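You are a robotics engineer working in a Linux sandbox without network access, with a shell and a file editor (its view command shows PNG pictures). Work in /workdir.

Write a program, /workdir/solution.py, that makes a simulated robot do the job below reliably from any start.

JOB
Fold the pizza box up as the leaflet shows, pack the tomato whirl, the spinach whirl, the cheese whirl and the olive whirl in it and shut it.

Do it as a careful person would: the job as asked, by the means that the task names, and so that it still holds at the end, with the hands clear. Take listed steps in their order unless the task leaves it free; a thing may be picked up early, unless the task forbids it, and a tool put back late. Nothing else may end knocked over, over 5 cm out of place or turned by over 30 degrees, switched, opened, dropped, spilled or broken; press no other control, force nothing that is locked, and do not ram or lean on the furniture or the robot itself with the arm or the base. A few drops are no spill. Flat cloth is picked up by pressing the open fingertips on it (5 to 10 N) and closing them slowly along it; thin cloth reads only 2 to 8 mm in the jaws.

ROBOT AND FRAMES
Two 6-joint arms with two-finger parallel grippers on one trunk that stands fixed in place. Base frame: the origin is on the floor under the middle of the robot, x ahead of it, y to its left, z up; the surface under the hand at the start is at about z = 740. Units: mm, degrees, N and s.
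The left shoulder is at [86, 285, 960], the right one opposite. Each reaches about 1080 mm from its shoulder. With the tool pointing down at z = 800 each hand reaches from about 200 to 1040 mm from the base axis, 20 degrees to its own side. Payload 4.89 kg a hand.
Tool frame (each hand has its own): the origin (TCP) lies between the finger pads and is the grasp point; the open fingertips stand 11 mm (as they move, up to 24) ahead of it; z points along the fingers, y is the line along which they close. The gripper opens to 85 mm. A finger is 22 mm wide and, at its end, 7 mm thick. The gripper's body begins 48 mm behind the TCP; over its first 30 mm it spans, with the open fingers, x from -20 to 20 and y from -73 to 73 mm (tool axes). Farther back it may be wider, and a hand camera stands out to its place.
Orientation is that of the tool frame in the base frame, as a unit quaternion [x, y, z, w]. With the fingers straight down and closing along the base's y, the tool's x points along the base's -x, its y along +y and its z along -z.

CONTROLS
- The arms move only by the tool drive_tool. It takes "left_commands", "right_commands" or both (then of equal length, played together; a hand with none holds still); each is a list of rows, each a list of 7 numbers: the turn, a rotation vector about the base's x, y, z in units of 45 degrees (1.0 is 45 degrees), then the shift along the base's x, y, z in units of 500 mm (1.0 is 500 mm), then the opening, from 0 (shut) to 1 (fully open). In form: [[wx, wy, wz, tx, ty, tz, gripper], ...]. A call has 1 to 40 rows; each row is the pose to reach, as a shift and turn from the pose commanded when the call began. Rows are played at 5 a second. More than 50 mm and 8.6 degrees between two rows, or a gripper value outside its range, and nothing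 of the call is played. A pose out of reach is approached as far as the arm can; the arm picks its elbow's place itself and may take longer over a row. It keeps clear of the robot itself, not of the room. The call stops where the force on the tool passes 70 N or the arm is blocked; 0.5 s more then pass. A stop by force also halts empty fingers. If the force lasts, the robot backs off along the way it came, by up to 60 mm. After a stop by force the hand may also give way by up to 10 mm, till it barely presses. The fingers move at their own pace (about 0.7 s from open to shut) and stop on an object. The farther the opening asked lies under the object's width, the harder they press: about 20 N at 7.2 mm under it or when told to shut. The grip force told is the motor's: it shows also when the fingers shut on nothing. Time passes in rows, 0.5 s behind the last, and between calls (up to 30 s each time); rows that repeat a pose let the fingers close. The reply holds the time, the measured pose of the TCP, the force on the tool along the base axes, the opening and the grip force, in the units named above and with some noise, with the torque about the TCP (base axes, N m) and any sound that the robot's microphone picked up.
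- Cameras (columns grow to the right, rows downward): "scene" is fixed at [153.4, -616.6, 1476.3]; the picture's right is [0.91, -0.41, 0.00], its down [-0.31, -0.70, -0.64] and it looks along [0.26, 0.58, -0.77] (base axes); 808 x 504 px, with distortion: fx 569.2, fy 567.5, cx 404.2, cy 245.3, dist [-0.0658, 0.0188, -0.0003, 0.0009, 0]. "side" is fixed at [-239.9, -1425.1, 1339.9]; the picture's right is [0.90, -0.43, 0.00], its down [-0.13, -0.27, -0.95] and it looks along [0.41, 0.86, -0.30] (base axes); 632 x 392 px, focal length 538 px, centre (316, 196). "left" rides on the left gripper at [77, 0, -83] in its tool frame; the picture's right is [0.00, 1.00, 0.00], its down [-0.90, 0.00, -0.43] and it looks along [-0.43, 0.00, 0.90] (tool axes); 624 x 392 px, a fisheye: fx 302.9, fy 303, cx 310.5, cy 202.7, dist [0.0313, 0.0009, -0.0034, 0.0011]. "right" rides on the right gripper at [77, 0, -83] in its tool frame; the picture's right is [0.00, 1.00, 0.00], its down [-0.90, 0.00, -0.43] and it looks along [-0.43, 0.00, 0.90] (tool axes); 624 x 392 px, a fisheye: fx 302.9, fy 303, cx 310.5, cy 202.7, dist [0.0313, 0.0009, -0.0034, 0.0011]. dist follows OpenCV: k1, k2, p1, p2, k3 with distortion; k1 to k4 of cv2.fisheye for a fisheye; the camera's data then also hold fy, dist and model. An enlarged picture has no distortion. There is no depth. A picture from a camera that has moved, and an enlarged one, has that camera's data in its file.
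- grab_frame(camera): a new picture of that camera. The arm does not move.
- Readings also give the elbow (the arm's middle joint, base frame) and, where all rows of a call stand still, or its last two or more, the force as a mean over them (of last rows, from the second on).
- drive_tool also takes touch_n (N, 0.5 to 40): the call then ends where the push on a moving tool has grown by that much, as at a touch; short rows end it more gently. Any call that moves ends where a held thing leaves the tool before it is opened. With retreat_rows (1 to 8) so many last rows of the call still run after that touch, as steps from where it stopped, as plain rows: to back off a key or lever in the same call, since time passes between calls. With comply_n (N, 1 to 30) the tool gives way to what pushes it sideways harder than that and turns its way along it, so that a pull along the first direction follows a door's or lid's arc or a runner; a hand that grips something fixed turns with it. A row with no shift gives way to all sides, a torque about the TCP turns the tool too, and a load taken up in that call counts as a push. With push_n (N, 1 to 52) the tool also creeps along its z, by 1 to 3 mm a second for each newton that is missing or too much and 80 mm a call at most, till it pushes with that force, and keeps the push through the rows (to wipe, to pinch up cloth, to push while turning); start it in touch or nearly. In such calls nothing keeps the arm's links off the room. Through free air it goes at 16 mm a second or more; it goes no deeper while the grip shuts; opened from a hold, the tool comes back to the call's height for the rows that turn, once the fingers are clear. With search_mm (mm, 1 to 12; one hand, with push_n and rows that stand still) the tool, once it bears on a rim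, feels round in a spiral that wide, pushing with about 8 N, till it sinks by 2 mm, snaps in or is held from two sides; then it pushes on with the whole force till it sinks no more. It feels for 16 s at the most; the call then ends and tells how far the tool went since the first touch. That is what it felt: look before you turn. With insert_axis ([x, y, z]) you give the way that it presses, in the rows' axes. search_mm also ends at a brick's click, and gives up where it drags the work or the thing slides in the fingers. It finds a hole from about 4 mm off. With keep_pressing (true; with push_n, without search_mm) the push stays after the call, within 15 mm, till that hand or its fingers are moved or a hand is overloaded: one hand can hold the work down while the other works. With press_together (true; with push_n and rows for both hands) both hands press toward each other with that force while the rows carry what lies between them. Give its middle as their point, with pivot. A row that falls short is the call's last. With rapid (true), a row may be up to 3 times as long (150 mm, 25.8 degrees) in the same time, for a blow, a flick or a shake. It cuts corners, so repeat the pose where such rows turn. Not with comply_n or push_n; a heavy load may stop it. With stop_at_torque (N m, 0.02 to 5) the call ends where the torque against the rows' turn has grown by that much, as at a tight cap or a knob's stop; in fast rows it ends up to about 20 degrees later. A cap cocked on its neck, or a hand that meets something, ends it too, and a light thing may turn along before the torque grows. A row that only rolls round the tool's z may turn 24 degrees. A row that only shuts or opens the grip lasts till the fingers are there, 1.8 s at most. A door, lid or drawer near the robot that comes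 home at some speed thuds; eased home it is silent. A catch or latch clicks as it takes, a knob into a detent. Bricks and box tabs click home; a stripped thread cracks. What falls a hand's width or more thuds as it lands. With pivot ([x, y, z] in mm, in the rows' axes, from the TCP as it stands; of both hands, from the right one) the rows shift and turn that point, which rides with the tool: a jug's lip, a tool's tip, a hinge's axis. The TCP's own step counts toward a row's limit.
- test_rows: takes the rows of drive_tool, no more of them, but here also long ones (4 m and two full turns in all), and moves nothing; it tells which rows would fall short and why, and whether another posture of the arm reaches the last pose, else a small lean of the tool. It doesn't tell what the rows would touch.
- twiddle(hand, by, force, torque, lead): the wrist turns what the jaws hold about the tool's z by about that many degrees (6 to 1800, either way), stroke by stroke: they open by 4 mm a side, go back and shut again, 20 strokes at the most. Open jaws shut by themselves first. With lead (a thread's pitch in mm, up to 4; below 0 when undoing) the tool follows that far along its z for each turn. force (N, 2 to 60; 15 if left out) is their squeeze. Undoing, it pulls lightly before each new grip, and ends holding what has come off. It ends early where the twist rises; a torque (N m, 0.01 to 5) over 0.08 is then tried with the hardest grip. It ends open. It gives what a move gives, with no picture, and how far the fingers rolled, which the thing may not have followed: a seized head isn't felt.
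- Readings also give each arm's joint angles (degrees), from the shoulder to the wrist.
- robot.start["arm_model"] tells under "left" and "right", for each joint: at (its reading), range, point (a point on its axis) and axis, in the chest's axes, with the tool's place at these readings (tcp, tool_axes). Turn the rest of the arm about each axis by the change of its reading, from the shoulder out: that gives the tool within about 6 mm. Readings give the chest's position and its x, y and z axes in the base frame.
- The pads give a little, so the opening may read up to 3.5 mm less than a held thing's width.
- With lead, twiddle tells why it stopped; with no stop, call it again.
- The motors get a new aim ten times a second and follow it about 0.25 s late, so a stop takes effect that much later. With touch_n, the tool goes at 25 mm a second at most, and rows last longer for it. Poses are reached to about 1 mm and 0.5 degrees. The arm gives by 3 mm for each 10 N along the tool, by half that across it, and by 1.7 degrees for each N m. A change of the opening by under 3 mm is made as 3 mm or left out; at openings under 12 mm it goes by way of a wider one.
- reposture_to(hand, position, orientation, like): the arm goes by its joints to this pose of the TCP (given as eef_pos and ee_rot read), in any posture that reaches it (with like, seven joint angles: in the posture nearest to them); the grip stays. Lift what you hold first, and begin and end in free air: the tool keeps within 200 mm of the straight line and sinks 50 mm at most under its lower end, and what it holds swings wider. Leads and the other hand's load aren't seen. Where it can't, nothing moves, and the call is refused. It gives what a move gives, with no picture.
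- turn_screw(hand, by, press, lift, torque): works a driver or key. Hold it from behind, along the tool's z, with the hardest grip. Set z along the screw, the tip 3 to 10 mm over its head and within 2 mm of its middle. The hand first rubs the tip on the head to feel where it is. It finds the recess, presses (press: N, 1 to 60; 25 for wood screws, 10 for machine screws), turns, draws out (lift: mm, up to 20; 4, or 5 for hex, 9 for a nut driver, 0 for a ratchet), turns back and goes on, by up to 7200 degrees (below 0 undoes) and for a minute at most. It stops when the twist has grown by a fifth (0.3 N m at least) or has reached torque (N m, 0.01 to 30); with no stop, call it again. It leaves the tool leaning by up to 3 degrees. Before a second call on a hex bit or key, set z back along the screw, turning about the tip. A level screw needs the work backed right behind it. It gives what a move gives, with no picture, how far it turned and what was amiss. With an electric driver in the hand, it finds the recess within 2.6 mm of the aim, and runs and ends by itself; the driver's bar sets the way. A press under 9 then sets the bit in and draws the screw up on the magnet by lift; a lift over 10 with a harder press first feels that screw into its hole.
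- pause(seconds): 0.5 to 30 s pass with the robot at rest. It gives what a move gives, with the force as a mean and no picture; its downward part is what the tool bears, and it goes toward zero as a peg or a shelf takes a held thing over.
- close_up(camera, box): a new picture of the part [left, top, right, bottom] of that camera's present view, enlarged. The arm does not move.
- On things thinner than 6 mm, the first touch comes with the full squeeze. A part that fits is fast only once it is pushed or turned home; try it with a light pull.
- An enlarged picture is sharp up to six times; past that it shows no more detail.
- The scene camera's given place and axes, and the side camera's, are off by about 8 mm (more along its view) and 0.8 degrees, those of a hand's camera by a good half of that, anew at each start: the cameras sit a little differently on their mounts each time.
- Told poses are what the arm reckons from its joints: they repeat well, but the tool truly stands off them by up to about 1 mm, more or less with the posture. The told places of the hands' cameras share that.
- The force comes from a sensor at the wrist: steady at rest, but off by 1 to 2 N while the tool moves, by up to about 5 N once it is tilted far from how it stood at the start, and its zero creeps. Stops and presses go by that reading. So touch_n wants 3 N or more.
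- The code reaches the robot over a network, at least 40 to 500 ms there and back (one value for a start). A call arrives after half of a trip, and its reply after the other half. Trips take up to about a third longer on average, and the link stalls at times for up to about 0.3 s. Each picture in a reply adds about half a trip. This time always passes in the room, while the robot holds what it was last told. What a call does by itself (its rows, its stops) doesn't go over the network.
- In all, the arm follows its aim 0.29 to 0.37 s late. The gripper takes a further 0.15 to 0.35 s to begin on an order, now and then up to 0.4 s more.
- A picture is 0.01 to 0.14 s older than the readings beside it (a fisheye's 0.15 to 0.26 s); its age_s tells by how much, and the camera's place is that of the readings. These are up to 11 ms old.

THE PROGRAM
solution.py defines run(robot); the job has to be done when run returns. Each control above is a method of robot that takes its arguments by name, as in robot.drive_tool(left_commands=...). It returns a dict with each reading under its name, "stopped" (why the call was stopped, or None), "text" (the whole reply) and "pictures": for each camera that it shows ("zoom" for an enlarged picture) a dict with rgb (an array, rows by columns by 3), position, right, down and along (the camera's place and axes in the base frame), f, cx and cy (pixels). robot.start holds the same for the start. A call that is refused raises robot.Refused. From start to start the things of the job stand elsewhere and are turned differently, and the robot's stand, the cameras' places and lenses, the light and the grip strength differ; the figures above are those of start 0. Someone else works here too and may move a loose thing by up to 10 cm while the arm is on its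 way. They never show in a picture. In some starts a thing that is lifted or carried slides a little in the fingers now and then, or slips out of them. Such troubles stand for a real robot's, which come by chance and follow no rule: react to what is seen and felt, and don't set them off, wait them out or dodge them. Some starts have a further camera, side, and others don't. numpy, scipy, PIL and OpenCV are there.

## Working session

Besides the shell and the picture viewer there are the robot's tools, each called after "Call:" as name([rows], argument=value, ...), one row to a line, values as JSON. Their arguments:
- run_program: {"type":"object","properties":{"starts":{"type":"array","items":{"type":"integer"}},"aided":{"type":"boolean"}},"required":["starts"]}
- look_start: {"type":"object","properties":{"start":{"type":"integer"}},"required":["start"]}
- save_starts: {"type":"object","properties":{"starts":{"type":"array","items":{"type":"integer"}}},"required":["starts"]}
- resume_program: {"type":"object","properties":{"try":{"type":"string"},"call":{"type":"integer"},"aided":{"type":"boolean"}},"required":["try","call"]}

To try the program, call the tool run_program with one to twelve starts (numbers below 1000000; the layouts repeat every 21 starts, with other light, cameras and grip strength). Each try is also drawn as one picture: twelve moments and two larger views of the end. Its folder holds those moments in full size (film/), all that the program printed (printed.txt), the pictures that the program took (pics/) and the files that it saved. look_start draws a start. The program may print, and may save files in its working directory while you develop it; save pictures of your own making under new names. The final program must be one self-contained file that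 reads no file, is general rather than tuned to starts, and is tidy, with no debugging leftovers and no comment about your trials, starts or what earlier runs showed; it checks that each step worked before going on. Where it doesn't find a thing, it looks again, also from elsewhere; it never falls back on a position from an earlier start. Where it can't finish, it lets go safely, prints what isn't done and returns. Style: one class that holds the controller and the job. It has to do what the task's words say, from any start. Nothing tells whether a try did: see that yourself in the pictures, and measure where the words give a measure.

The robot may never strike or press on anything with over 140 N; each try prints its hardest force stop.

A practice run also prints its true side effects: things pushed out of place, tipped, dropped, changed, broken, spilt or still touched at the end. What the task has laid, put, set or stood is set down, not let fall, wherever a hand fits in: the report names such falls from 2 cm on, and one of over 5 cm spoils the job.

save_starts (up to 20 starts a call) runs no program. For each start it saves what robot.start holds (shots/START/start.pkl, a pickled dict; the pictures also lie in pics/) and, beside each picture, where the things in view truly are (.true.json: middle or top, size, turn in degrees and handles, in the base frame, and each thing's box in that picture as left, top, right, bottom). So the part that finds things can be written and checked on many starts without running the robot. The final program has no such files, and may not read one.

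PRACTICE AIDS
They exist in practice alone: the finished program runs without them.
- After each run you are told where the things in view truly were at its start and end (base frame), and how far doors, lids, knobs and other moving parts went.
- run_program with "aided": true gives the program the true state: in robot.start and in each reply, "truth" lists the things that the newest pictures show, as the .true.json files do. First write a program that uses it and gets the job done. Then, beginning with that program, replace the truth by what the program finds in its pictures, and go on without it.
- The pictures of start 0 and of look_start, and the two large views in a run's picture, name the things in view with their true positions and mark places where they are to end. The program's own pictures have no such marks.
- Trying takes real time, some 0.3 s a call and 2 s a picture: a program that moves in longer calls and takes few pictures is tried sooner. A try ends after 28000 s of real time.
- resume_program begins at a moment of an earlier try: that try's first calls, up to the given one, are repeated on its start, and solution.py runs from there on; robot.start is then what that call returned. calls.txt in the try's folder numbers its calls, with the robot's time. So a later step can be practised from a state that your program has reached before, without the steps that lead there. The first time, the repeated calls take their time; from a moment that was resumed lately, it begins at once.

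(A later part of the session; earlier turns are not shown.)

```bash
cd /workdir && ls && wc -l src/*.py && cat src/a_head.py src/b_class.py
```

```text
__pycache__
build.sh
dev
last.sh
m.png
m_leaf.png
m_scene0.png
m_scene1.png
mk.sh
pics
r_a.png
r_b.png
r_c.png
res.sh
runs
shots
snap
solution.py
src
start0
  165 src/a_head.py
  144 src/b_class.py
  110 src/c_plan.py
  155 src/d_vision.py
   66 src/d_wfind.py
  257 src/e_steps.py
  282 src/f_job.py
  106 src/z_dev.py
 1285 total
"""Folds the pizza box as its leaflet shows, packs the four whirls and shuts the lid.

Lengths are in mm, angles in degrees, forces in N. The box frame has its origin on the table under the
middle of the box's floor: Y runs to the front wall, X to the side far from the robot, Z up.
"""
from collections import namedtuple
from contextlib import contextmanager, suppress
from functools import partial
from itertools import cycle, product

import cv2
import numpy as np
from scipy.ndimage import map_coordinates
from scipy.spatial.transform import Rotation


def vec(*values):
    return np.array(values, float)


def sin(angle):
    return np.sin(np.radians(angle))


def cos(angle):
    return np.cos(np.radians(angle))


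def length(v):
    return np.linalg.norm(v, axis=-1)


def unit(v):
    return v / (length(v)[..., None] + 1e-9)


def dot(a, b):
    return np.sum(a * b, axis=-1)


def turn(axis, angle=1):
    return cv2.Rodrigues(np.radians(angle) * axis)[0]


def turn_between(start, end):
    return np.degrees(Rotation.from_matrix(end @ start.T).as_rotvec())


def mirrored(half):
    return half + [(-x, y) for x, y in reversed(half)]


def padded(items, count):
    return items + items[-1:] * (count - len(items))


def shortfall(room, wanted):
    return np.maximum(0, wanted - room) ** 2 / wanted


X, Y, Z = np.eye(3)
TABLE = 740.0

# The blank, lying flat: each panel's parent, its direction from the crease, the crease's distance and its outline.
CARD, CREASE_TORQUE = 3.0, 255.
SIDE, FRONT, BACK, EAR, WING, LID, FLAP = 81.5, 86.5, 86.5, 83.2, 77.2, 134.4, 297.7
Panel = namedtuple('Panel', 'parent outward crease outline')
PANELS = {
    'floor': Panel(None, Y, -BACK, mirrored([(SIDE, FRONT), (SIDE, -BACK)])),
    'front wall': Panel('floor', Y, FRONT, mirrored([(81, FRONT), (81, 134.5)])),
    'wall top': Panel('front wall', Y, 134.5, mirrored([(79, 134.5), (79, 141.4)])),
    'inner wall': Panel('wall top', Y, 141.4, mirrored([(78.5, 141.4), (76, 186), (60, 186), (58, 189), (30, 189),
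                                                        (28, 186)])),
    'back wall': Panel('floor', -Y, BACK, mirrored([(81, -BACK), (81, -LID)])),
    'lid': Panel('back wall', -Y, LID, mirrored([(WING, -LID), (WING, -FLAP)])),
    'flap': Panel('lid', -Y, FLAP, mirrored([(71.5, -FLAP), (60, -337)])),
}
FLANKS = {'far': 1, 'near': -1}
PANELS.update({
    f'{flank} {name}': Panel(parent, outward, crease, [(sign * x, y) for x, y in outline])
    for flank, sign in FLANKS.items() for name, parent, outward, crease, outline in (
        ('side', 'floor', sign * X, SIDE, [(SIDE, EAR), (129.7, EAR), (129.7, -EAR), (SIDE, -EAR)]),
        ('front ear', f'{flank} side', Y, EAR, [(85, EAR), (85, 141.6), (118, 141.6), (127.6, 121), (127.6, EAR)]),
        ('back ear', f'{flank} side', -Y, EAR, [(85, -EAR), (85, -138.3), (118, -138.3), (127.6, -118), (127.6, -EAR)]),
        ('wing', 'lid', sign * X, WING, [(WING, -141), (92.5, -148), (109.5, -170), (116.7, -185), (116.7, -275),
                                         (WING, -290.5)]))})
FLAT = dict.fromkeys(PANELS, 0.)
PLACE = ('x', 'y', 'yaw')

# The whirls, in packing order, with the hue of each (the logarithms of red over green and of green over blue).
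HUES = {'tomato': vec(.43, .49), 'spinach': vec(.19, .56), 'cheese': vec(.25, .71), 'olive': vec(.27, .45)}
SPOTS = np.array([(33, -35, 0), (-33, -35, 0), (33, 31, 0), (-33, 31, 0)], float)
ON_BOARD, IN_BOX = 21.5, 14.5
SOFT_GRIP = 47

# The arms and their grippers; gripper points are in tool axes, from the TCP, and balls are (x, y, z, radius).
HANDS = ('left', 'right')
OTHER = {'left': 'right', 'right': 'left'}
END = {'left': 1, 'right': -1}
ARM_BASE = {hand: vec(60, 420 * END[hand], 960) for hand in HANDS}
UPPER_ARM, FOREARM, WRIST_OFFSET, WRIST_LINK, TOOL_LENGTH = 425, 392, 134, 100, 242
JOINT_GIVE = vec(.22, .41, .1, 2.2, 2., 8.) * 1e-6
TIP = 23.9 * Z
HEEL, TOE = TIP + 11 * X, TIP - 11 * X
FINGER_CORNERS = np.array([TIP + (a * x, b * y, -back) for x, y, back in ((11, 5.5, 0), (11, 5.5, 24), (7, 12, 7), (7, 12, 24))
                           for a in (1, -1) for b in (1, -1)])
FINGER_BALLS = np.array([(0, 3, 12, 12), (0, 4, -4, 13), (0, 9, -20, 15), (0, 18, -36, 16)], float)
HAND_BALLS = np.array([(0, 42, -62, 21), (0, -42, -62, 21), (0, 0, -62, 28), (80, 0, -95, 28), (45, 0, -112, 20)]
                      + [(0, 0, z, 42) for z in (-105, -145, -185, -225, -262)], float)
PARKED = {hand: vec(420, 330 * END[hand], TABLE + 270) for hand in HANDS}
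HOLDING_FORCE = 44 * Z
TIP_CLEARANCE = 0.2
CARD_TINT = 0.42

Posture = namedtuple('Posture', 'slack housing pivots hinges')
View = namedtuple('View', 'camera data rgb tint card seen')

# A way point: the tool's point `at` goes to `point`, where the tool is to feel `force`, by `step` mm a row.
Way = namedtuple('Way', 'point axes at grip force step', defaults=(TIP, 0., 0 * Z, 40.))
# A move: way points for each hand that moves, a pause after them, whether they end by feeling for a surface,
# by how much the force at their end may differ from the expected one, and the push on the way that stops them.
Move = namedtuple('Move', 'left right pause feels leeway touch', defaults=((), (), 0, False, 30, None))
# A plan: the hand that holds the blank down and where, and the moves.
Plan = namedtuple('Plan', 'holder hold moves')
# A step: what makes its plan, the choices for that (the better first), the angles that it leaves, those that must hold
# and the sound that it must make.
Step = namedtuple('Step', 'name planner choices leaves limits sound', defaults=({}, {}, ''))


class Trouble(Exception):
    """A step did not go as planned."""


def tool(azimuth, lean_x=0, lean_y=0):
    """Tool axes: pointing down, the camera toward the azimuth, the wrist leaning toward X and toward Y."""
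    return turn(Y, lean_x) @ turn(X, -lean_y) @ turn(Z, azimuth - 180) @ np.diag([-1., 1, -1])


def leading(axes, direction):
    """The corner or edge of the shut fingers' tip that lies farthest in a direction."""
    ahead = FINGER_CORNERS[:4] @ axes.T @ direction
    return FINGER_CORNERS[:4][ahead > ahead.max() - .3].mean(0)


def panel_frame(name, angles):
    """The turn and shift that take a panel from the flat blank to its place in the box frame."""
    if name is None:
        return np.eye(3), 0 * Z
    panel = PANELS[name]
    axes, shift = panel_frame(panel.parent, angles)
    crease = panel.outward * panel.crease + CARD / 2 * Z
    fold = turn(np.cross(panel.outward, Z), angles.get(name, 0))
    return axes @ fold, shift + axes @ (crease - fold @ crease)


def on_panel(name, point, angles):
    """Where a point of the flat blank goes with its panel, and how the panel is turned."""
    axes, shift = panel_frame(name, angles)
    return axes @ point + shift, axes


def raised(way, height, step=40.):
    return way._replace(point=way.point + height * Z, force=0 * Z, step=step)


class PizzaBoxPacker:
    def __init__(self, robot):
        self.robot = robot
        self.reading, self.heard = robot.start, ''
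        self.aimed = {hand: self.pose(hand) for hand in HANDS}
        self.stands = {hand: Way(*self.pose(hand), 0 * Z, min(85., self.reading[hand + '_opening'])) for hand in HANDS}
        self.holder = self.hold = None
        self.state = dict.fromkeys(['x', 'y', 'yaw', 'blur', *PANELS, *product((*HANDS, 'scene'), range(6))], 0.)
        self.white = {}
        self.rim, self.rim_panel = self.sample_rims()
        self.whirls = {}
        self.views = []
        self.table_edge = None
        self.wall = self.wall_limit(0)

    # ---------------------------------------------------------------- the arms

    def call(self, control, **arguments):
        reply = getattr(self.robot, control)(**arguments)
        self.heard += ''.join(line for line in reply['text'].splitlines() if line.startswith('heard'))
        if 'left_eef_pos' in reply:
            self.reading = reply
        return reply

    def pose(self, hand):
        return vec(*self.reading[hand + '_eef_pos']), Rotation.from_quat(self.reading[hand + '_ee_rot']).as_matrix()

    def force(self, hand):
        return vec(*self.reading[hand + '_wrist_force'])

    def holds_whirl(self, hand):
        return self.reading[hand + '_grip_force'] > .8 and 35 < self.reading[hand + '_opening'] < 57

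    @staticmethod
    def posture(hand, tcp, axes):
        """The elbow-up posture for tool poses: how far it is from the arm's limits, and its joints' places and axes."""
        base, side, along = ARM_BASE[hand], END[hand], axes[..., 2]
        wrist = tcp - TOOL_LENGTH * along
        dx, dy = wrist[..., 0] - base[0], wrist[..., 1] - base[1]
        heading = np.arctan2(dy, dx) + side * np.arcsin(np.minimum(1, WRIST_OFFSET / np.hypot(dx, dy)))
        ahead = np.stack([np.cos(heading), np.sin(heading), 0 * heading], -1)
        across = np.cross(Z, ahead)
        link = unit(np.cross(along, across))
        knuckle = wrist - WRIST_LINK * link
        out, up = dot(knuckle - base, ahead), knuckle[..., 2] - base[2]
        span = np.hypot(out, up)
        roll = np.degrees(np.arccos(np.clip(-dot(axes[..., 0], link), -1, 1)))
        slack = np.minimum(np.minimum(UPPER_ARM + FOREARM - 10 - span, out - 148), 3 * (165 - roll))
        bend = np.clip((UPPER_ARM ** 2 + span ** 2 - FOREARM ** 2) / (2 * UPPER_ARM * span), -1, 1)
        lift = (np.arctan2(up, out) + np.arccos(bend))[..., None]
        elbow = base + UPPER_ARM * (np.cos(lift) * ahead + np.sin(lift) * Z)
        return Posture(slack, knuckle + 147 * side * across, (base, base, elbow, knuckle, knuckle, wrist),
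                       (Z, across, across, across, link, along))

    def balls(self, hand, tcp, axes, opening):
        """Balls that cover the arm and, last, its gripper: their centres for each pose, and their radii."""
        _, housing, (base, _, elbow, knuckle, _, wrist), (_, across, _, _, link, _) = self.posture(hand, tcp, axes)
        inward = -END[hand] * across
        limbs = ((base + 138 * inward, elbow + 138 * inward, 57, 6), (elbow + 7 * inward, knuckle - 127 * inward, 42, 9),
                 (housing, knuckle, 42, 4), (knuckle - 10 * link, wrist, 42, 3))
        arm = [(a + (b - a) * t, radius) for a, b, radius, count in limbs for t in np.linspace(0, 1, count)]
        finger = FINGER_BALLS + vec(0, opening * .56, -opening ** 2 / 560, 0)
        gripper = [(tcp + axes @ ball[:3], ball[3]) for ball in (*HAND_BALLS, *finger, *finger * vec(1, -1, 1, 1))]
        centres, radii = zip(*arm, *gripper)
        return np.stack(centres, -2), np.array(radii)

    def aim(self, hand, way):
        """The pose to command so that the arm, giving under the way point's force, stands at the way point."""
        tcp, along, force = way.point - way.axes @ way.at, way.axes[:, 2], way.force
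        moment = np.cross(way.axes @ way.at, force)
        _, _, pivots, hinges = self.posture(hand, tcp, way.axes)
        levers = np.array([(*np.cross(hinge, tcp - pivot), *hinge) for pivot, hinge in zip(pivots, hinges)])
        give = (JOINT_GIVE * (levers @ (*force, *moment))) @ levers
        give += (*(.185 * force + .115 * along * (along @ force)), *(1.84e-5 * moment))
        return tcp - give[:3], turn(-np.degrees(give[3:])) @ way.axes

    def rows(self, move):
        """Cuts a move into rows: for each hand that moves, the position, axes and opening to command."""
        ways = {hand: getattr(move, hand) for hand in HANDS if getattr(move, hand)}
        last, rows = self.aimed, {hand: [] for hand in ways}
        for index in range(max(map(len, ways.values()))):
            way = {hand: ways[hand][min(index, len(ways[hand]) - 1)] for hand in ways}
            goal = {hand: self.aim(hand, way[hand]) for hand in ways}
            shift = {hand: goal[hand][0] - last[hand][0] for hand in ways}
            swivel = {hand: turn_between(last[hand][1], goal[hand][1]) for hand in ways}
            count = int(np.ceil(max(max(length(shift[hand]) / way[hand].step, length(swivel[hand]) / 8, 1) for hand in ways)))
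            for hand in ways:
                rows[hand] += [(last[hand][0] + t * shift[hand], turn(t * swivel[hand]) @ last[hand][1], way[hand].grip)
                               for t in np.arange(1, count + 1) / count]
            last = goal
        return rows

    def go(self, move):
        """Plays a move given in the base frame. A hand that holds the blank bears against the other's push."""
        if self.holder and getattr(move, self.holder):
            self.holder = self.hold = None
        if self.holder:
            pushes = [way.force * (X + Y) for way in getattr(move, OTHER[self.holder])]
            move = move._replace(**{self.holder: [self.stands[self.holder]._replace(force=HOLDING_FORCE - .9 * push)
                                                  for push in pushes]})
        rows = self.rows(move)
        for first in range(0, len(next(iter(rows.values()))), 40):
            part = {hand: rows[hand][first:first + 40] for hand in rows}
            guard = {'touch_n': move.touch} if move.touch else {}
            reply = self.call('drive_tool', **guard, **{hand + '_commands': [
                [*(turn_between(self.aimed[hand][1], axes) / 45).tolist(), *((tcp - self.aimed[hand][0]) / 500).tolist(),
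                 float(grip / 85)] for tcp, axes, grip in part[hand]] for hand in part})
            short = [hand for hand in part if reply['stopped'] or f'{hand} hand out of reach' in reply['text']]
            for hand in part:
                self.aimed[hand] = self.pose(hand) if hand in short else part[hand][-1][:2]
                self.stands[hand] = Way(*self.pose(hand), 0 * Z, part[hand][-1][2])
            if short:
                self.holder = self.hold = None
                raise Trouble(reply['stopped'] or f'the {short[0]} arm fell short')
        self.stands.update({hand: getattr(move, hand)[-1] for hand in rows})
        for hand in rows:
            if length(self.force(hand) - self.stands[hand].force) > (30 if hand == self.holder else move.leeway):
                if hand == self.holder:
                    self.holder = self.hold = None
                raise Trouble(f'the {hand} hand does not feel what it should')
        if move.pause:
            self.call('pause', seconds=move.pause)

    def place(self):
        return vec(*(self.state[name] for name in PLACE))

    def box_frame(self, place=None):
        x, y, yaw = self.place() if place is None else place
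        return turn(Z, yaw), vec(x, y, TABLE)

    def in_base(self, way, place=None):
        axes, origin = self.box_frame(place)
        return way._replace(point=origin + axes @ way.point, axes=axes @ way.axes, force=axes @ way.force)

    def play(self, *moves):
        """Plays moves given in the box frame. Where a hand has felt a surface, its later moves go by where that truly is."""
        found = dict.fromkeys(HANDS, 0 * Z)
        for move in moves:
            ways = {hand: [way._replace(point=way.point + found[hand]) for way in map(self.in_base, getattr(move, hand))]
                    for hand in HANDS if getattr(move, hand)}
            self.go(move._replace(**ways))
            for hand in ways if move.feels else ():
                (tcp, axes), way = self.pose(hand), ways[hand][-1]
                found[hand] = found[hand] + unit(way.force) * dot(unit(way.force), tcp + axes @ way.at - way.point)
```

```bash
cd /workdir && cat src/e_steps.py
```

```text
    # ---------------------------------------------------------------- the plans for the folds

    @staticmethod
    def hold_at(hand, x, y, swing):
        """The pose in which a hand holds the blank down, leaning to its own end and swung toward the robot."""
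        return Way(vec(x, y, 2.2), turn(Z, END[hand] * swing) @ tool(90 * END[hand], 0, 20 * END[hand]), HEEL,
                   force=HOLDING_FORCE, step=8)

    @staticmethod
    def take_edge(hand, push, squeeze):
        """Moves that feel how high the card lies and then, just clear of the table, feel for its edge."""
        beside, on_card = raised(push(out=8), .8, 8), raised(push(out=-62), CARD - TIP_CLEARANCE, 3)._replace(force=5 * Z)
        feel = [Move(**{hand: [raised(on_card, 100), raised(on_card, 8), on_card]}, feels=True)] if beside.point[2] < 2 else []
        over = [raised(on_card, 10)] if feel else [raised(beside, 100)]
        return feel + [Move(**{hand: [*over, raised(beside, 12), beside, raised(push(out=2), .6, 4), push(step=2),
                                      push(squeeze=squeeze, step=2.5)]}, feels=True, leeway=.6 * squeeze)]

    def plan_fold(self, name, edges, top, pause, angles, hand, lean, swing):
        """Lifts a panel by friction on its edge, then bends it over far enough to stay up once it has sprung back."""
        panel, holder, (edge, held_at) = PANELS[name], OTHER[hand], edges[hand]
        axes = tool(180, -lean) if panel.outward[1] else tool(90 * END[hand], 0, lean * END[hand])
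        at = leading(axes, -panel.outward - Z)
        bending = CREASE_TORQUE / (edge @ panel.outward - panel.crease)
        start, rest = angles[name] - 4 if angles[name] > 9 else 0, .6 * top - (2 if pause > 4 else 10)

        def push(angle=start, out=0, squeeze=0, bend=0, step=40):
            point, turned = on_panel(name, edge + out * panel.outward + TIP_CLEARANCE * Z, {name: angle})
            return Way(point, axes, at, force=turned @ (squeeze * panel.outward - bend * bending * Z), step=step)

        lift = [push(angle, 0, 18 - angle / 25, min(1, (angle - start) / 22)) for angle in np.arange(start + 5, 81, 5)]
        over = [push(angle, -6.5, bend=.75) for angle in np.arange(top, 85, -7)[::-1]]
        back = [push(angle, -6.5) for angle in (*np.linspace(top, rest + 8, 5), rest + 4, rest, rest - 4)]
        away = push(rest - 20, 5)
        return Plan(holder, self.hold_at(holder, 0, held_at, swing), [
            *self.take_edge(hand, push, 18), Move(**{hand: lift + over}, pause=pause),
            Move(**{hand: [*back, away, raised(away, 80)]})])

    def plan_ear(self, flank, hand, top, angles, lean, swing):
        """Sweeps an ear round its upright crease into the box."""
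        name, holder = f"{flank} {'front' if hand == 'left' else 'back'} ear", OTHER[hand]
        axes = tool(90 * END[hand], -lean)

        def push(angle):
            height = np.interp(angle, (60, 100), (18, 2))
            point, turned = on_panel(name, vec(FLANKS[flank] * (SIDE + height), END[hand] * (EAR + 38), 0),
                                     {**angles, name: angle})
            inward = turned @ Z
            return Way(point - inward * ((FINGER_CORNERS - TIP) @ axes.T @ inward).max(), axes)

        return Plan(holder, self.hold_at(holder, 0, 62 * END[holder], swing), [
            Move(**{hand: [raised(push(-25), 80), *map(push, [-25, -12, *np.linspace(0, top, 11)])]}, pause=5),
            Move(**{hand: [*map(push, np.linspace(top, 62, 6)), raised(push(62), 90)]})])

    def plan_wall(self, name, hand, width, radius, top, squeeze, held_at, angles, flank, lean, swing):
        """Stands the front or the back wall up by friction on a side edge of what hangs on it, and eases it back."""
        holder, end, outward = OTHER[hand], END[hand], FLANKS[flank] * X
        axes = tool(180, 0, end * lean)
        at = leading(axes, -outward - Z)
        start = angles[name] - 3 if angles[name] > 8 else 0

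        def push(angle=start, out=0, squeeze=0, bend=0, step=40):
            point, turned = on_panel(name, (width + out) * outward + (FRONT + radius) * end * Y + TIP_CLEARANCE * Z, {name: angle})
            return Way(point, axes, at, force=turned @ (squeeze * outward - bend * CREASE_TORQUE / radius * Z), step=step)

        yielding = radius ** 2 / 4900
        up = [push(angle, -yielding * np.sqrt((angle - start) / top), squeeze, min(1, (angle - start) / 25))
              for angle in np.arange(top, start, -4)[::-1]]
        down = [push(angle, -yielding, squeeze, angle / 40 - 1.4) for angle in range(top - 7, 54, -6)]
        return Plan(holder, self.hold_at(holder, 0, held_at, swing), [
            *self.take_edge(hand, push, squeeze), Move(**{hand: up}, leeway=8),
            Move(**{hand: [*down, push(55, 10), raised(push(55, 10), 80)]})])

    def plan_roll(self, angles, flank, swing):
        """Bends the inner wall over the ears, pinches it home, lifting so that its tabs clear the floor, and presses them in."""
        side = FLANKS[flank]
        over, inside = tool(90, 11 * side), tool(-90, -13 * side, -22)
        sole = leading(over, -Y - Z) + 8 * X

        def bend(y, z, force=0 * Z, step=40):
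            return Way(vec(43 * side, y, z), over, sole, force=force, step=step)

        def arc(angle):
            return 93 - 54.5 * sin(angle), 49 + 54.5 * cos(angle) + 1.5 * sin(angle)

        def back_up(y, z, force=0 * Z, tilt=35, step=40):
            return Way(vec(-43 * side, y, z), tool(90, 0, tilt), force=force, step=step)

        def inner(y, z, force=0 * Z, step=40):
            return Way(vec(-43 * side, y, z), inside, TOE, force=force, step=step)

        def tuck(push, lift, radius, *folds):
            angles = dict(zip(('front wall', 'wall top', 'inner wall'), folds))
            point, turned = on_panel('inner wall', (PANELS['inner wall'].crease + radius) * Y, angles)
            return inner(*point[1:], turned @ (lift * Y - push * Z), 6)

        def pinch(*stages, leeway):
            pushes = [tuck(*stage) for stage in stages]
            return Move([back_up(88 + 48 * cos(stage[3]), 50.5, 6 * Z - push.force[1] * (Y + .7 * Z))
                         for stage, push in zip(stages, pushes)], pushes, leeway=leeway)

        def stand_up(angle, rise=0):
            point, turned = on_panel('front wall', vec(-43 * side, FRONT + 38 + rise, 0), {'front wall': angle})
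            return Way(point, tool(90, 0, 35), TOE, force=-4 * (angle > angles['front wall']) * turned @ Z, step=8)

        bent = min(85, angles['wall top'] + angles['inner wall'])
        hold = self.hold_at('right', 0, -62, swing)
        take_over = [raised(hold, 68), inner(0, 105)]
        if bent < 25:
            y, z = arc(35)
            bending = [
                Move(left=[bend(182, 120), bend(182, 48), bend(y + 33, z - 2, step=15), bend(y + 4, z, 3 * (Y + Z), 8),
                           bend(y - 11, z, 3 * Y + 5 * Z, 6), *(bend(*arc(a), vec(0, -2, 4.5 / sin(a)), 6) for a in range(35, 86, 10))]),
                Move(right=[*take_over, inner(55, 80), inner(55, 61, 4 * Z, 6)], leeway=15),
                Move(left=[bend(40, 72), bend(100, 78), back_up(106, 72), back_up(99, 57), back_up(95, 52, 2 * Y + 3 * Z, step=4)])]
        else:
            beside = stand_up(30)._replace(point=vec(-43 * side, 160, 22), step=40)
            bending = [
                Move(left=[raised(beside, 100), beside, *map(stand_up, range(32, 89, 8)), stand_up(90, 18),
                           back_up(90, 50.5, 4 * Y + 16 * Z, 28, 3)]),
                Move(right=[*take_over, inner(arc(bent)[0] + 10, 105), *(inner(*arc(a) + vec(10, 10), step=8) for a in (bent, 85)),
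                            inner(55, 61, 4 * Z, 6)], leeway=15)]
        return Plan('right', hold, [
            *bending,
            pinch((6, 0, 33, 84, 76, 38), (7, 0, 36, 85, 76, 52), (8, 0, 39, 88, 76, 66), leeway=18),
            pinch((11, 4, 38, 89, 74, 81), (15, 7, 33, 90, 68, 99), (22, 10, 28, 90, 66, 114), leeway=25),
            Move(left=[back_up(88, 50.5, vec(0, 22, force), tilt, 2) for tilt, force in ((22, 28), (12, 36))],
                 right=[tuck(24, lift, 28, 90, top, 180 - top) for lift, top in ((5, 72), (0, 82))]),
            Move(left=[back_up(88, 50.5, 32 * Z, 12)], right=[tuck(0, 0, 28, 90, 90, 90), inner(50, 24, step=10), inner(20, 40)]),
            Move(left=[back_up(88, 51, 36 * Z, 0)]),
            Move(left=[back_up(88, 70, tilt=0), back_up(120, 150, tilt=0)], right=[inner(20, 60), inner(-60, 150)])])

    def plan_lid_down(self, angles, lean, swing):
        """Lays the lid back on the table, where its wings and its flap can be creased."""
        def press(angle, force=0, step=20):
            point, _ = on_panel('lid', vec(0, -LID - 100, CARD), {'back wall': angle})
            return Way(point, tool(-90, -lean), leading(tool(-90, -lean), -Y - Z), force=force * Z, step=step)

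        start = angles['back wall'] + angles['lid'] + 8
        return Plan('left', self.hold_at('left', 0, -62, swing), [
            Move(right=[raised(press(start), 70), *map(press, np.linspace(start, 6, 8)), press(0, 20, 6)], pause=6),
            Move(right=[press(5), press(10), press(15), press(25), raised(press(25), 80)])])

    def plan_lid_up(self, angles, flank, swing):
        """Takes the lid by a wing, stands the back wall up and sets the lid's crease a little."""
        side, name = FLANKS[flank], flank + ' wing'

        def pinch(back, lid, wing=75, grip=0, out=0):
            point, _ = on_panel(name, vec(side * (WING + 22 + out), -LID - 70, CARD / 2), {'back wall': back, 'lid': lid, name: wing})
            tilt = back + lid
            axes = turn(X, -tilt) @ turn(Y, side * (90 - wing)) @ turn(X, tilt) @ tool(-90, 0, np.interp(tilt, (0, 90), (-15, 35)))
            return Way(point, axes, 14 * Z, grip, step=40 if out else 15)

        start, rest = (angles['back wall'], angles['lid'], angles[name] + 10), (42, 12, 60)
        hold = Way(vec(-25 * side, 50, 2.2), turn(Z, swing) @ tool(90, -10 * side, 25), HEEL, force=HOLDING_FORCE, step=8)
        return Plan('left', hold, [
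            Move(right=[pinch(*start, 45, out) for out in (80, 25, 0)]),
            Move(right=[pinch(*start, grip) for grip in (20, 0, 0, 0, 0)]),
            Move(right=[pinch(back, 0) for back in np.linspace(start[0], 90, 9)], pause=5),
            Move(right=[pinch(88, 10), pinch(75, 22), pinch(60, 28), pinch(*rest[:2]), pinch(*rest)]),
            Move(right=[*(pinch(*rest, grip) for grip in (20, 45, 45, 45)), pinch(*rest, 45, 45), pinch(*rest, 45, 80)])])

    def plan_whirl(self, name, angles, hand, azimuth, lean, turned):
        """Takes a whirl between the fingers, softly, and brings it over a free corner of the box."""
        source = self.in_box_frame(self.whirls[name]) + (22 + 11 * sin(lean)) * Z
        gaps = length(SPOTS[:, None] - self.other_whirls(name)).min(1)
        spot = SPOTS[np.argmax(np.minimum(gaps, 55))]

        def pick(back, grip, step=40):
            axes = turn(Z, azimuth) @ tool(0, lean)
            return Way(source - back * axes[:, 2], axes, 10 * Z, grip, step=step)

        held = pick(0, SOFT_GRIP)
        put = Way(spot + 78 * Z, turn(Z, 180 - END[hand] * turned) @ tool(0, max(0, lean - 20)), 10 * Z, SOFT_GRIP, step=30)
        return Plan(None, None, [
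            Move(**{hand: [pick(90, 72), pick(40, 72)]}), Move(**{hand: [pick(0, 72, 5)]}, touch=5), Move(**{hand: [held] * 6}),
            Move(**{hand: [raised(held, 12, 6), raised(held, 56, 30)]}), Move(**{hand: [put]})])

    def plan_drag(self, angles, across, left_swing, right_swing):
        """Both hands press on the blank, far apart, so that it slides with them."""
        presses = {'left': self.hold_at('left', -30, 110, left_swing), 'right': self.hold_at('right', across, -250, right_swing)}
        return Plan(None, None, [Move(**{
            hand: [raised(way, 90), raised(way, 12), way._replace(point=way.point + .6 * Z, force=15 * Z, step=4)]
            for hand, way in presses.items()})])

    def plan_tuck(self, angles, far, lean, splay):
        """Both hands squeeze the wings in and carry the lid forward till the wings are between the sides."""
        def squeeze(back, lid, x, force=0, step=15):
            ways = {}
            for hand in HANDS:
                sign = 1 if hand == far else -1
                point, _ = on_panel('lid', vec(sign * x, -LID - 125, CARD / 2 + 17), {'back wall': back, 'lid': lid})
                ways[hand] = Way(point, tool(180, 15 if hand == far else -splay, lean * END[hand]), TIP + 11 * sign * X,
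                                 force=sign * force * X, step=step)
            return ways

        def both(*poses, touch=None):
            return Move(**{hand: [pose[hand] for pose in poses] for hand in HANDS}, touch=touch)

        def above(pose):
            return {hand: raised(way, 70) for hand, way in pose.items()}

        start = vec(angles['back wall'], angles['lid'])
        return Plan(None, None, [
            both(above(squeeze(*start, 118)), squeeze(*start, 118, step=30)),
            both(squeeze(*start, 102, step=8), squeeze(*start, 75, 6, 4)),
            both(*(squeeze(*(start + (vec(88, 42) - start) * t), 75, 6, 8) for t in np.linspace(.125, 1, 8)), touch=18),
            both(*(squeeze(88, lid, 75, 6, 6) for lid in (50, 57, 64, 70)), touch=18),
            both(squeeze(88, 70, 95, step=5), above(squeeze(88, 70, 110)))])

    def plan_shut(self, angles, lean):
        """One hand is a shoehorn on the front wall while the other presses the lid down."""
        def horn(y, z, force=0, step=40):
            return Way(vec(0, y, z), tool(90, -lean, 20), TOE, force=force * Z, step=step)

        def press(lid, force=0):
            point, _ = on_panel('lid', vec(0, -LID - 100, 0), {'back wall': 90, 'lid': lid})
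            return Way(point + 11 * abs(sin(72 - lid)) * Z, tool(-90, 0, -18), force=force * Z, step=8)

        start = min(angles['lid'], 70) - 10
        return Plan(None, None, [
            Move(left=[horn(130, 170), horn(110, 75), horn(75, 62), horn(75, 55.7, 10, 3)],
                 right=[raised(press(start), 60), raised(press(start), 60), raised(press(start), 10)]),
            Move(right=[press(lid, 3) for lid in (*np.linspace(start, 75, 5), 79, 82)], touch=20),
            Move(left=[horn(75, 57, step=3), horn(95, 60, step=8), horn(130, 130)]),
            Move(right=[press(86, 5), press(90, 5), press(91, 12)], pause=6, touch=30),
            Move(right=[raised(press(90), 10, 8), raised(press(90), 100)])])

    def folding_steps(self):
        """The leaflet's steps up to the open box."""
        leans, swings = (0, 15, 30), (0, 30, 60)
        steps = [Step(f'{flank} side', partial(self.plan_fold, f'{flank} side', {hand: (sign * 129.8 * X, -62 * END[hand]) for hand in HANDS}, 151, 6),
                      dict(hand=HANDS[::sign], lean=leans, swing=swings), {f'{flank} side': 86, f'{flank} front ear': -13, f'{flank} back ear': -13}, {f'{flank} side': (76, 100)})
                 for flank, sign in FLANKS.items()]
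        steps += [Step(f'{flank} {end} ear', partial(self.plan_ear, flank, hand, top), dict(lean=(0, 10, 20), swing=swings),
                       {f'{flank} {end} ear': rest}, {f'{flank} {end} ear': (60, 120)})
                  for end, hand, top, rest in (('back', 'right', 152, 91), ('front', 'left', 138, 82)) for flank in FLANKS]
        steps += [Step('front wall', partial(self.plan_wall, 'front wall', 'left', 77, 85, 92, 11, 36),
                       dict(flank=['near', 'far'], lean=leans, swing=swings), {'front wall': 50}, {'front wall': (35, 95)}),
                  Step('inner wall', self.plan_roll, dict(flank=FLANKS, swing=swings),
                       {'front wall': 90, 'wall top': 90, 'inner wall': 90, 'far side': 89, 'near side': 89}, {'front wall': (82, 98)}, 'click'),
                  Step('back wall', partial(self.plan_wall, 'back wall', 'right', 116.7, 175, 102, 9, -62),
                       dict(flank=['near', 'far'], lean=leans, swing=swings), {'back wall': 32}, {'back wall': (17, 95)}),
                  Step('lid laid back', self.plan_lid_down, dict(lean=leans, swing=swings), {'back wall': 6, 'far wing': 0, 'near wing': 0}, {'back wall': (-5, 18)})]
        steps += [Step(f'{flank} wing', partial(self.plan_fold, f'{flank} wing', {'right': (vec(sign * 116.7, -238, 0), -170), 'left': (vec(sign * 116.7, -205, 0), -272)}, 100, 1),
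                       dict(hand=HANDS[::-1], lean=leans, swing=swings), {f'{flank} wing': 46}, {f'{flank} wing': (32, 70)})
                  for flank, sign in FLANKS.items()]
        steps += [Step('flap', partial(self.plan_fold, 'flap', {'right': (-337 * Y, -170)}, 153, 6), dict(hand=['right'], lean=leans, swing=swings),
                       {'flap': 88}, {'flap': (78, 105)}),
                  Step('lid', self.plan_lid_up, dict(flank=['near', 'far'], swing=swings), {'back wall': 40, 'lid': 10},
                       {'back wall': (28, 90)})]
        return steps

    def closing_steps(self):
        return [Step('wings in', self.plan_tuck, dict(far=HANDS[::-1], lean=(12, 24, 36, 46), splay=(15, 0)),
                     {'back wall': 90, 'lid': 57, 'far wing': 87, 'near wing': 87}, {'back wall': (80, 100), 'lid': (45, 80)}),
                Step('lid shut', self.plan_shut, dict(lean=(0, 10, 20)), {'lid': 91}, {'lid': (86, 98)})]
```

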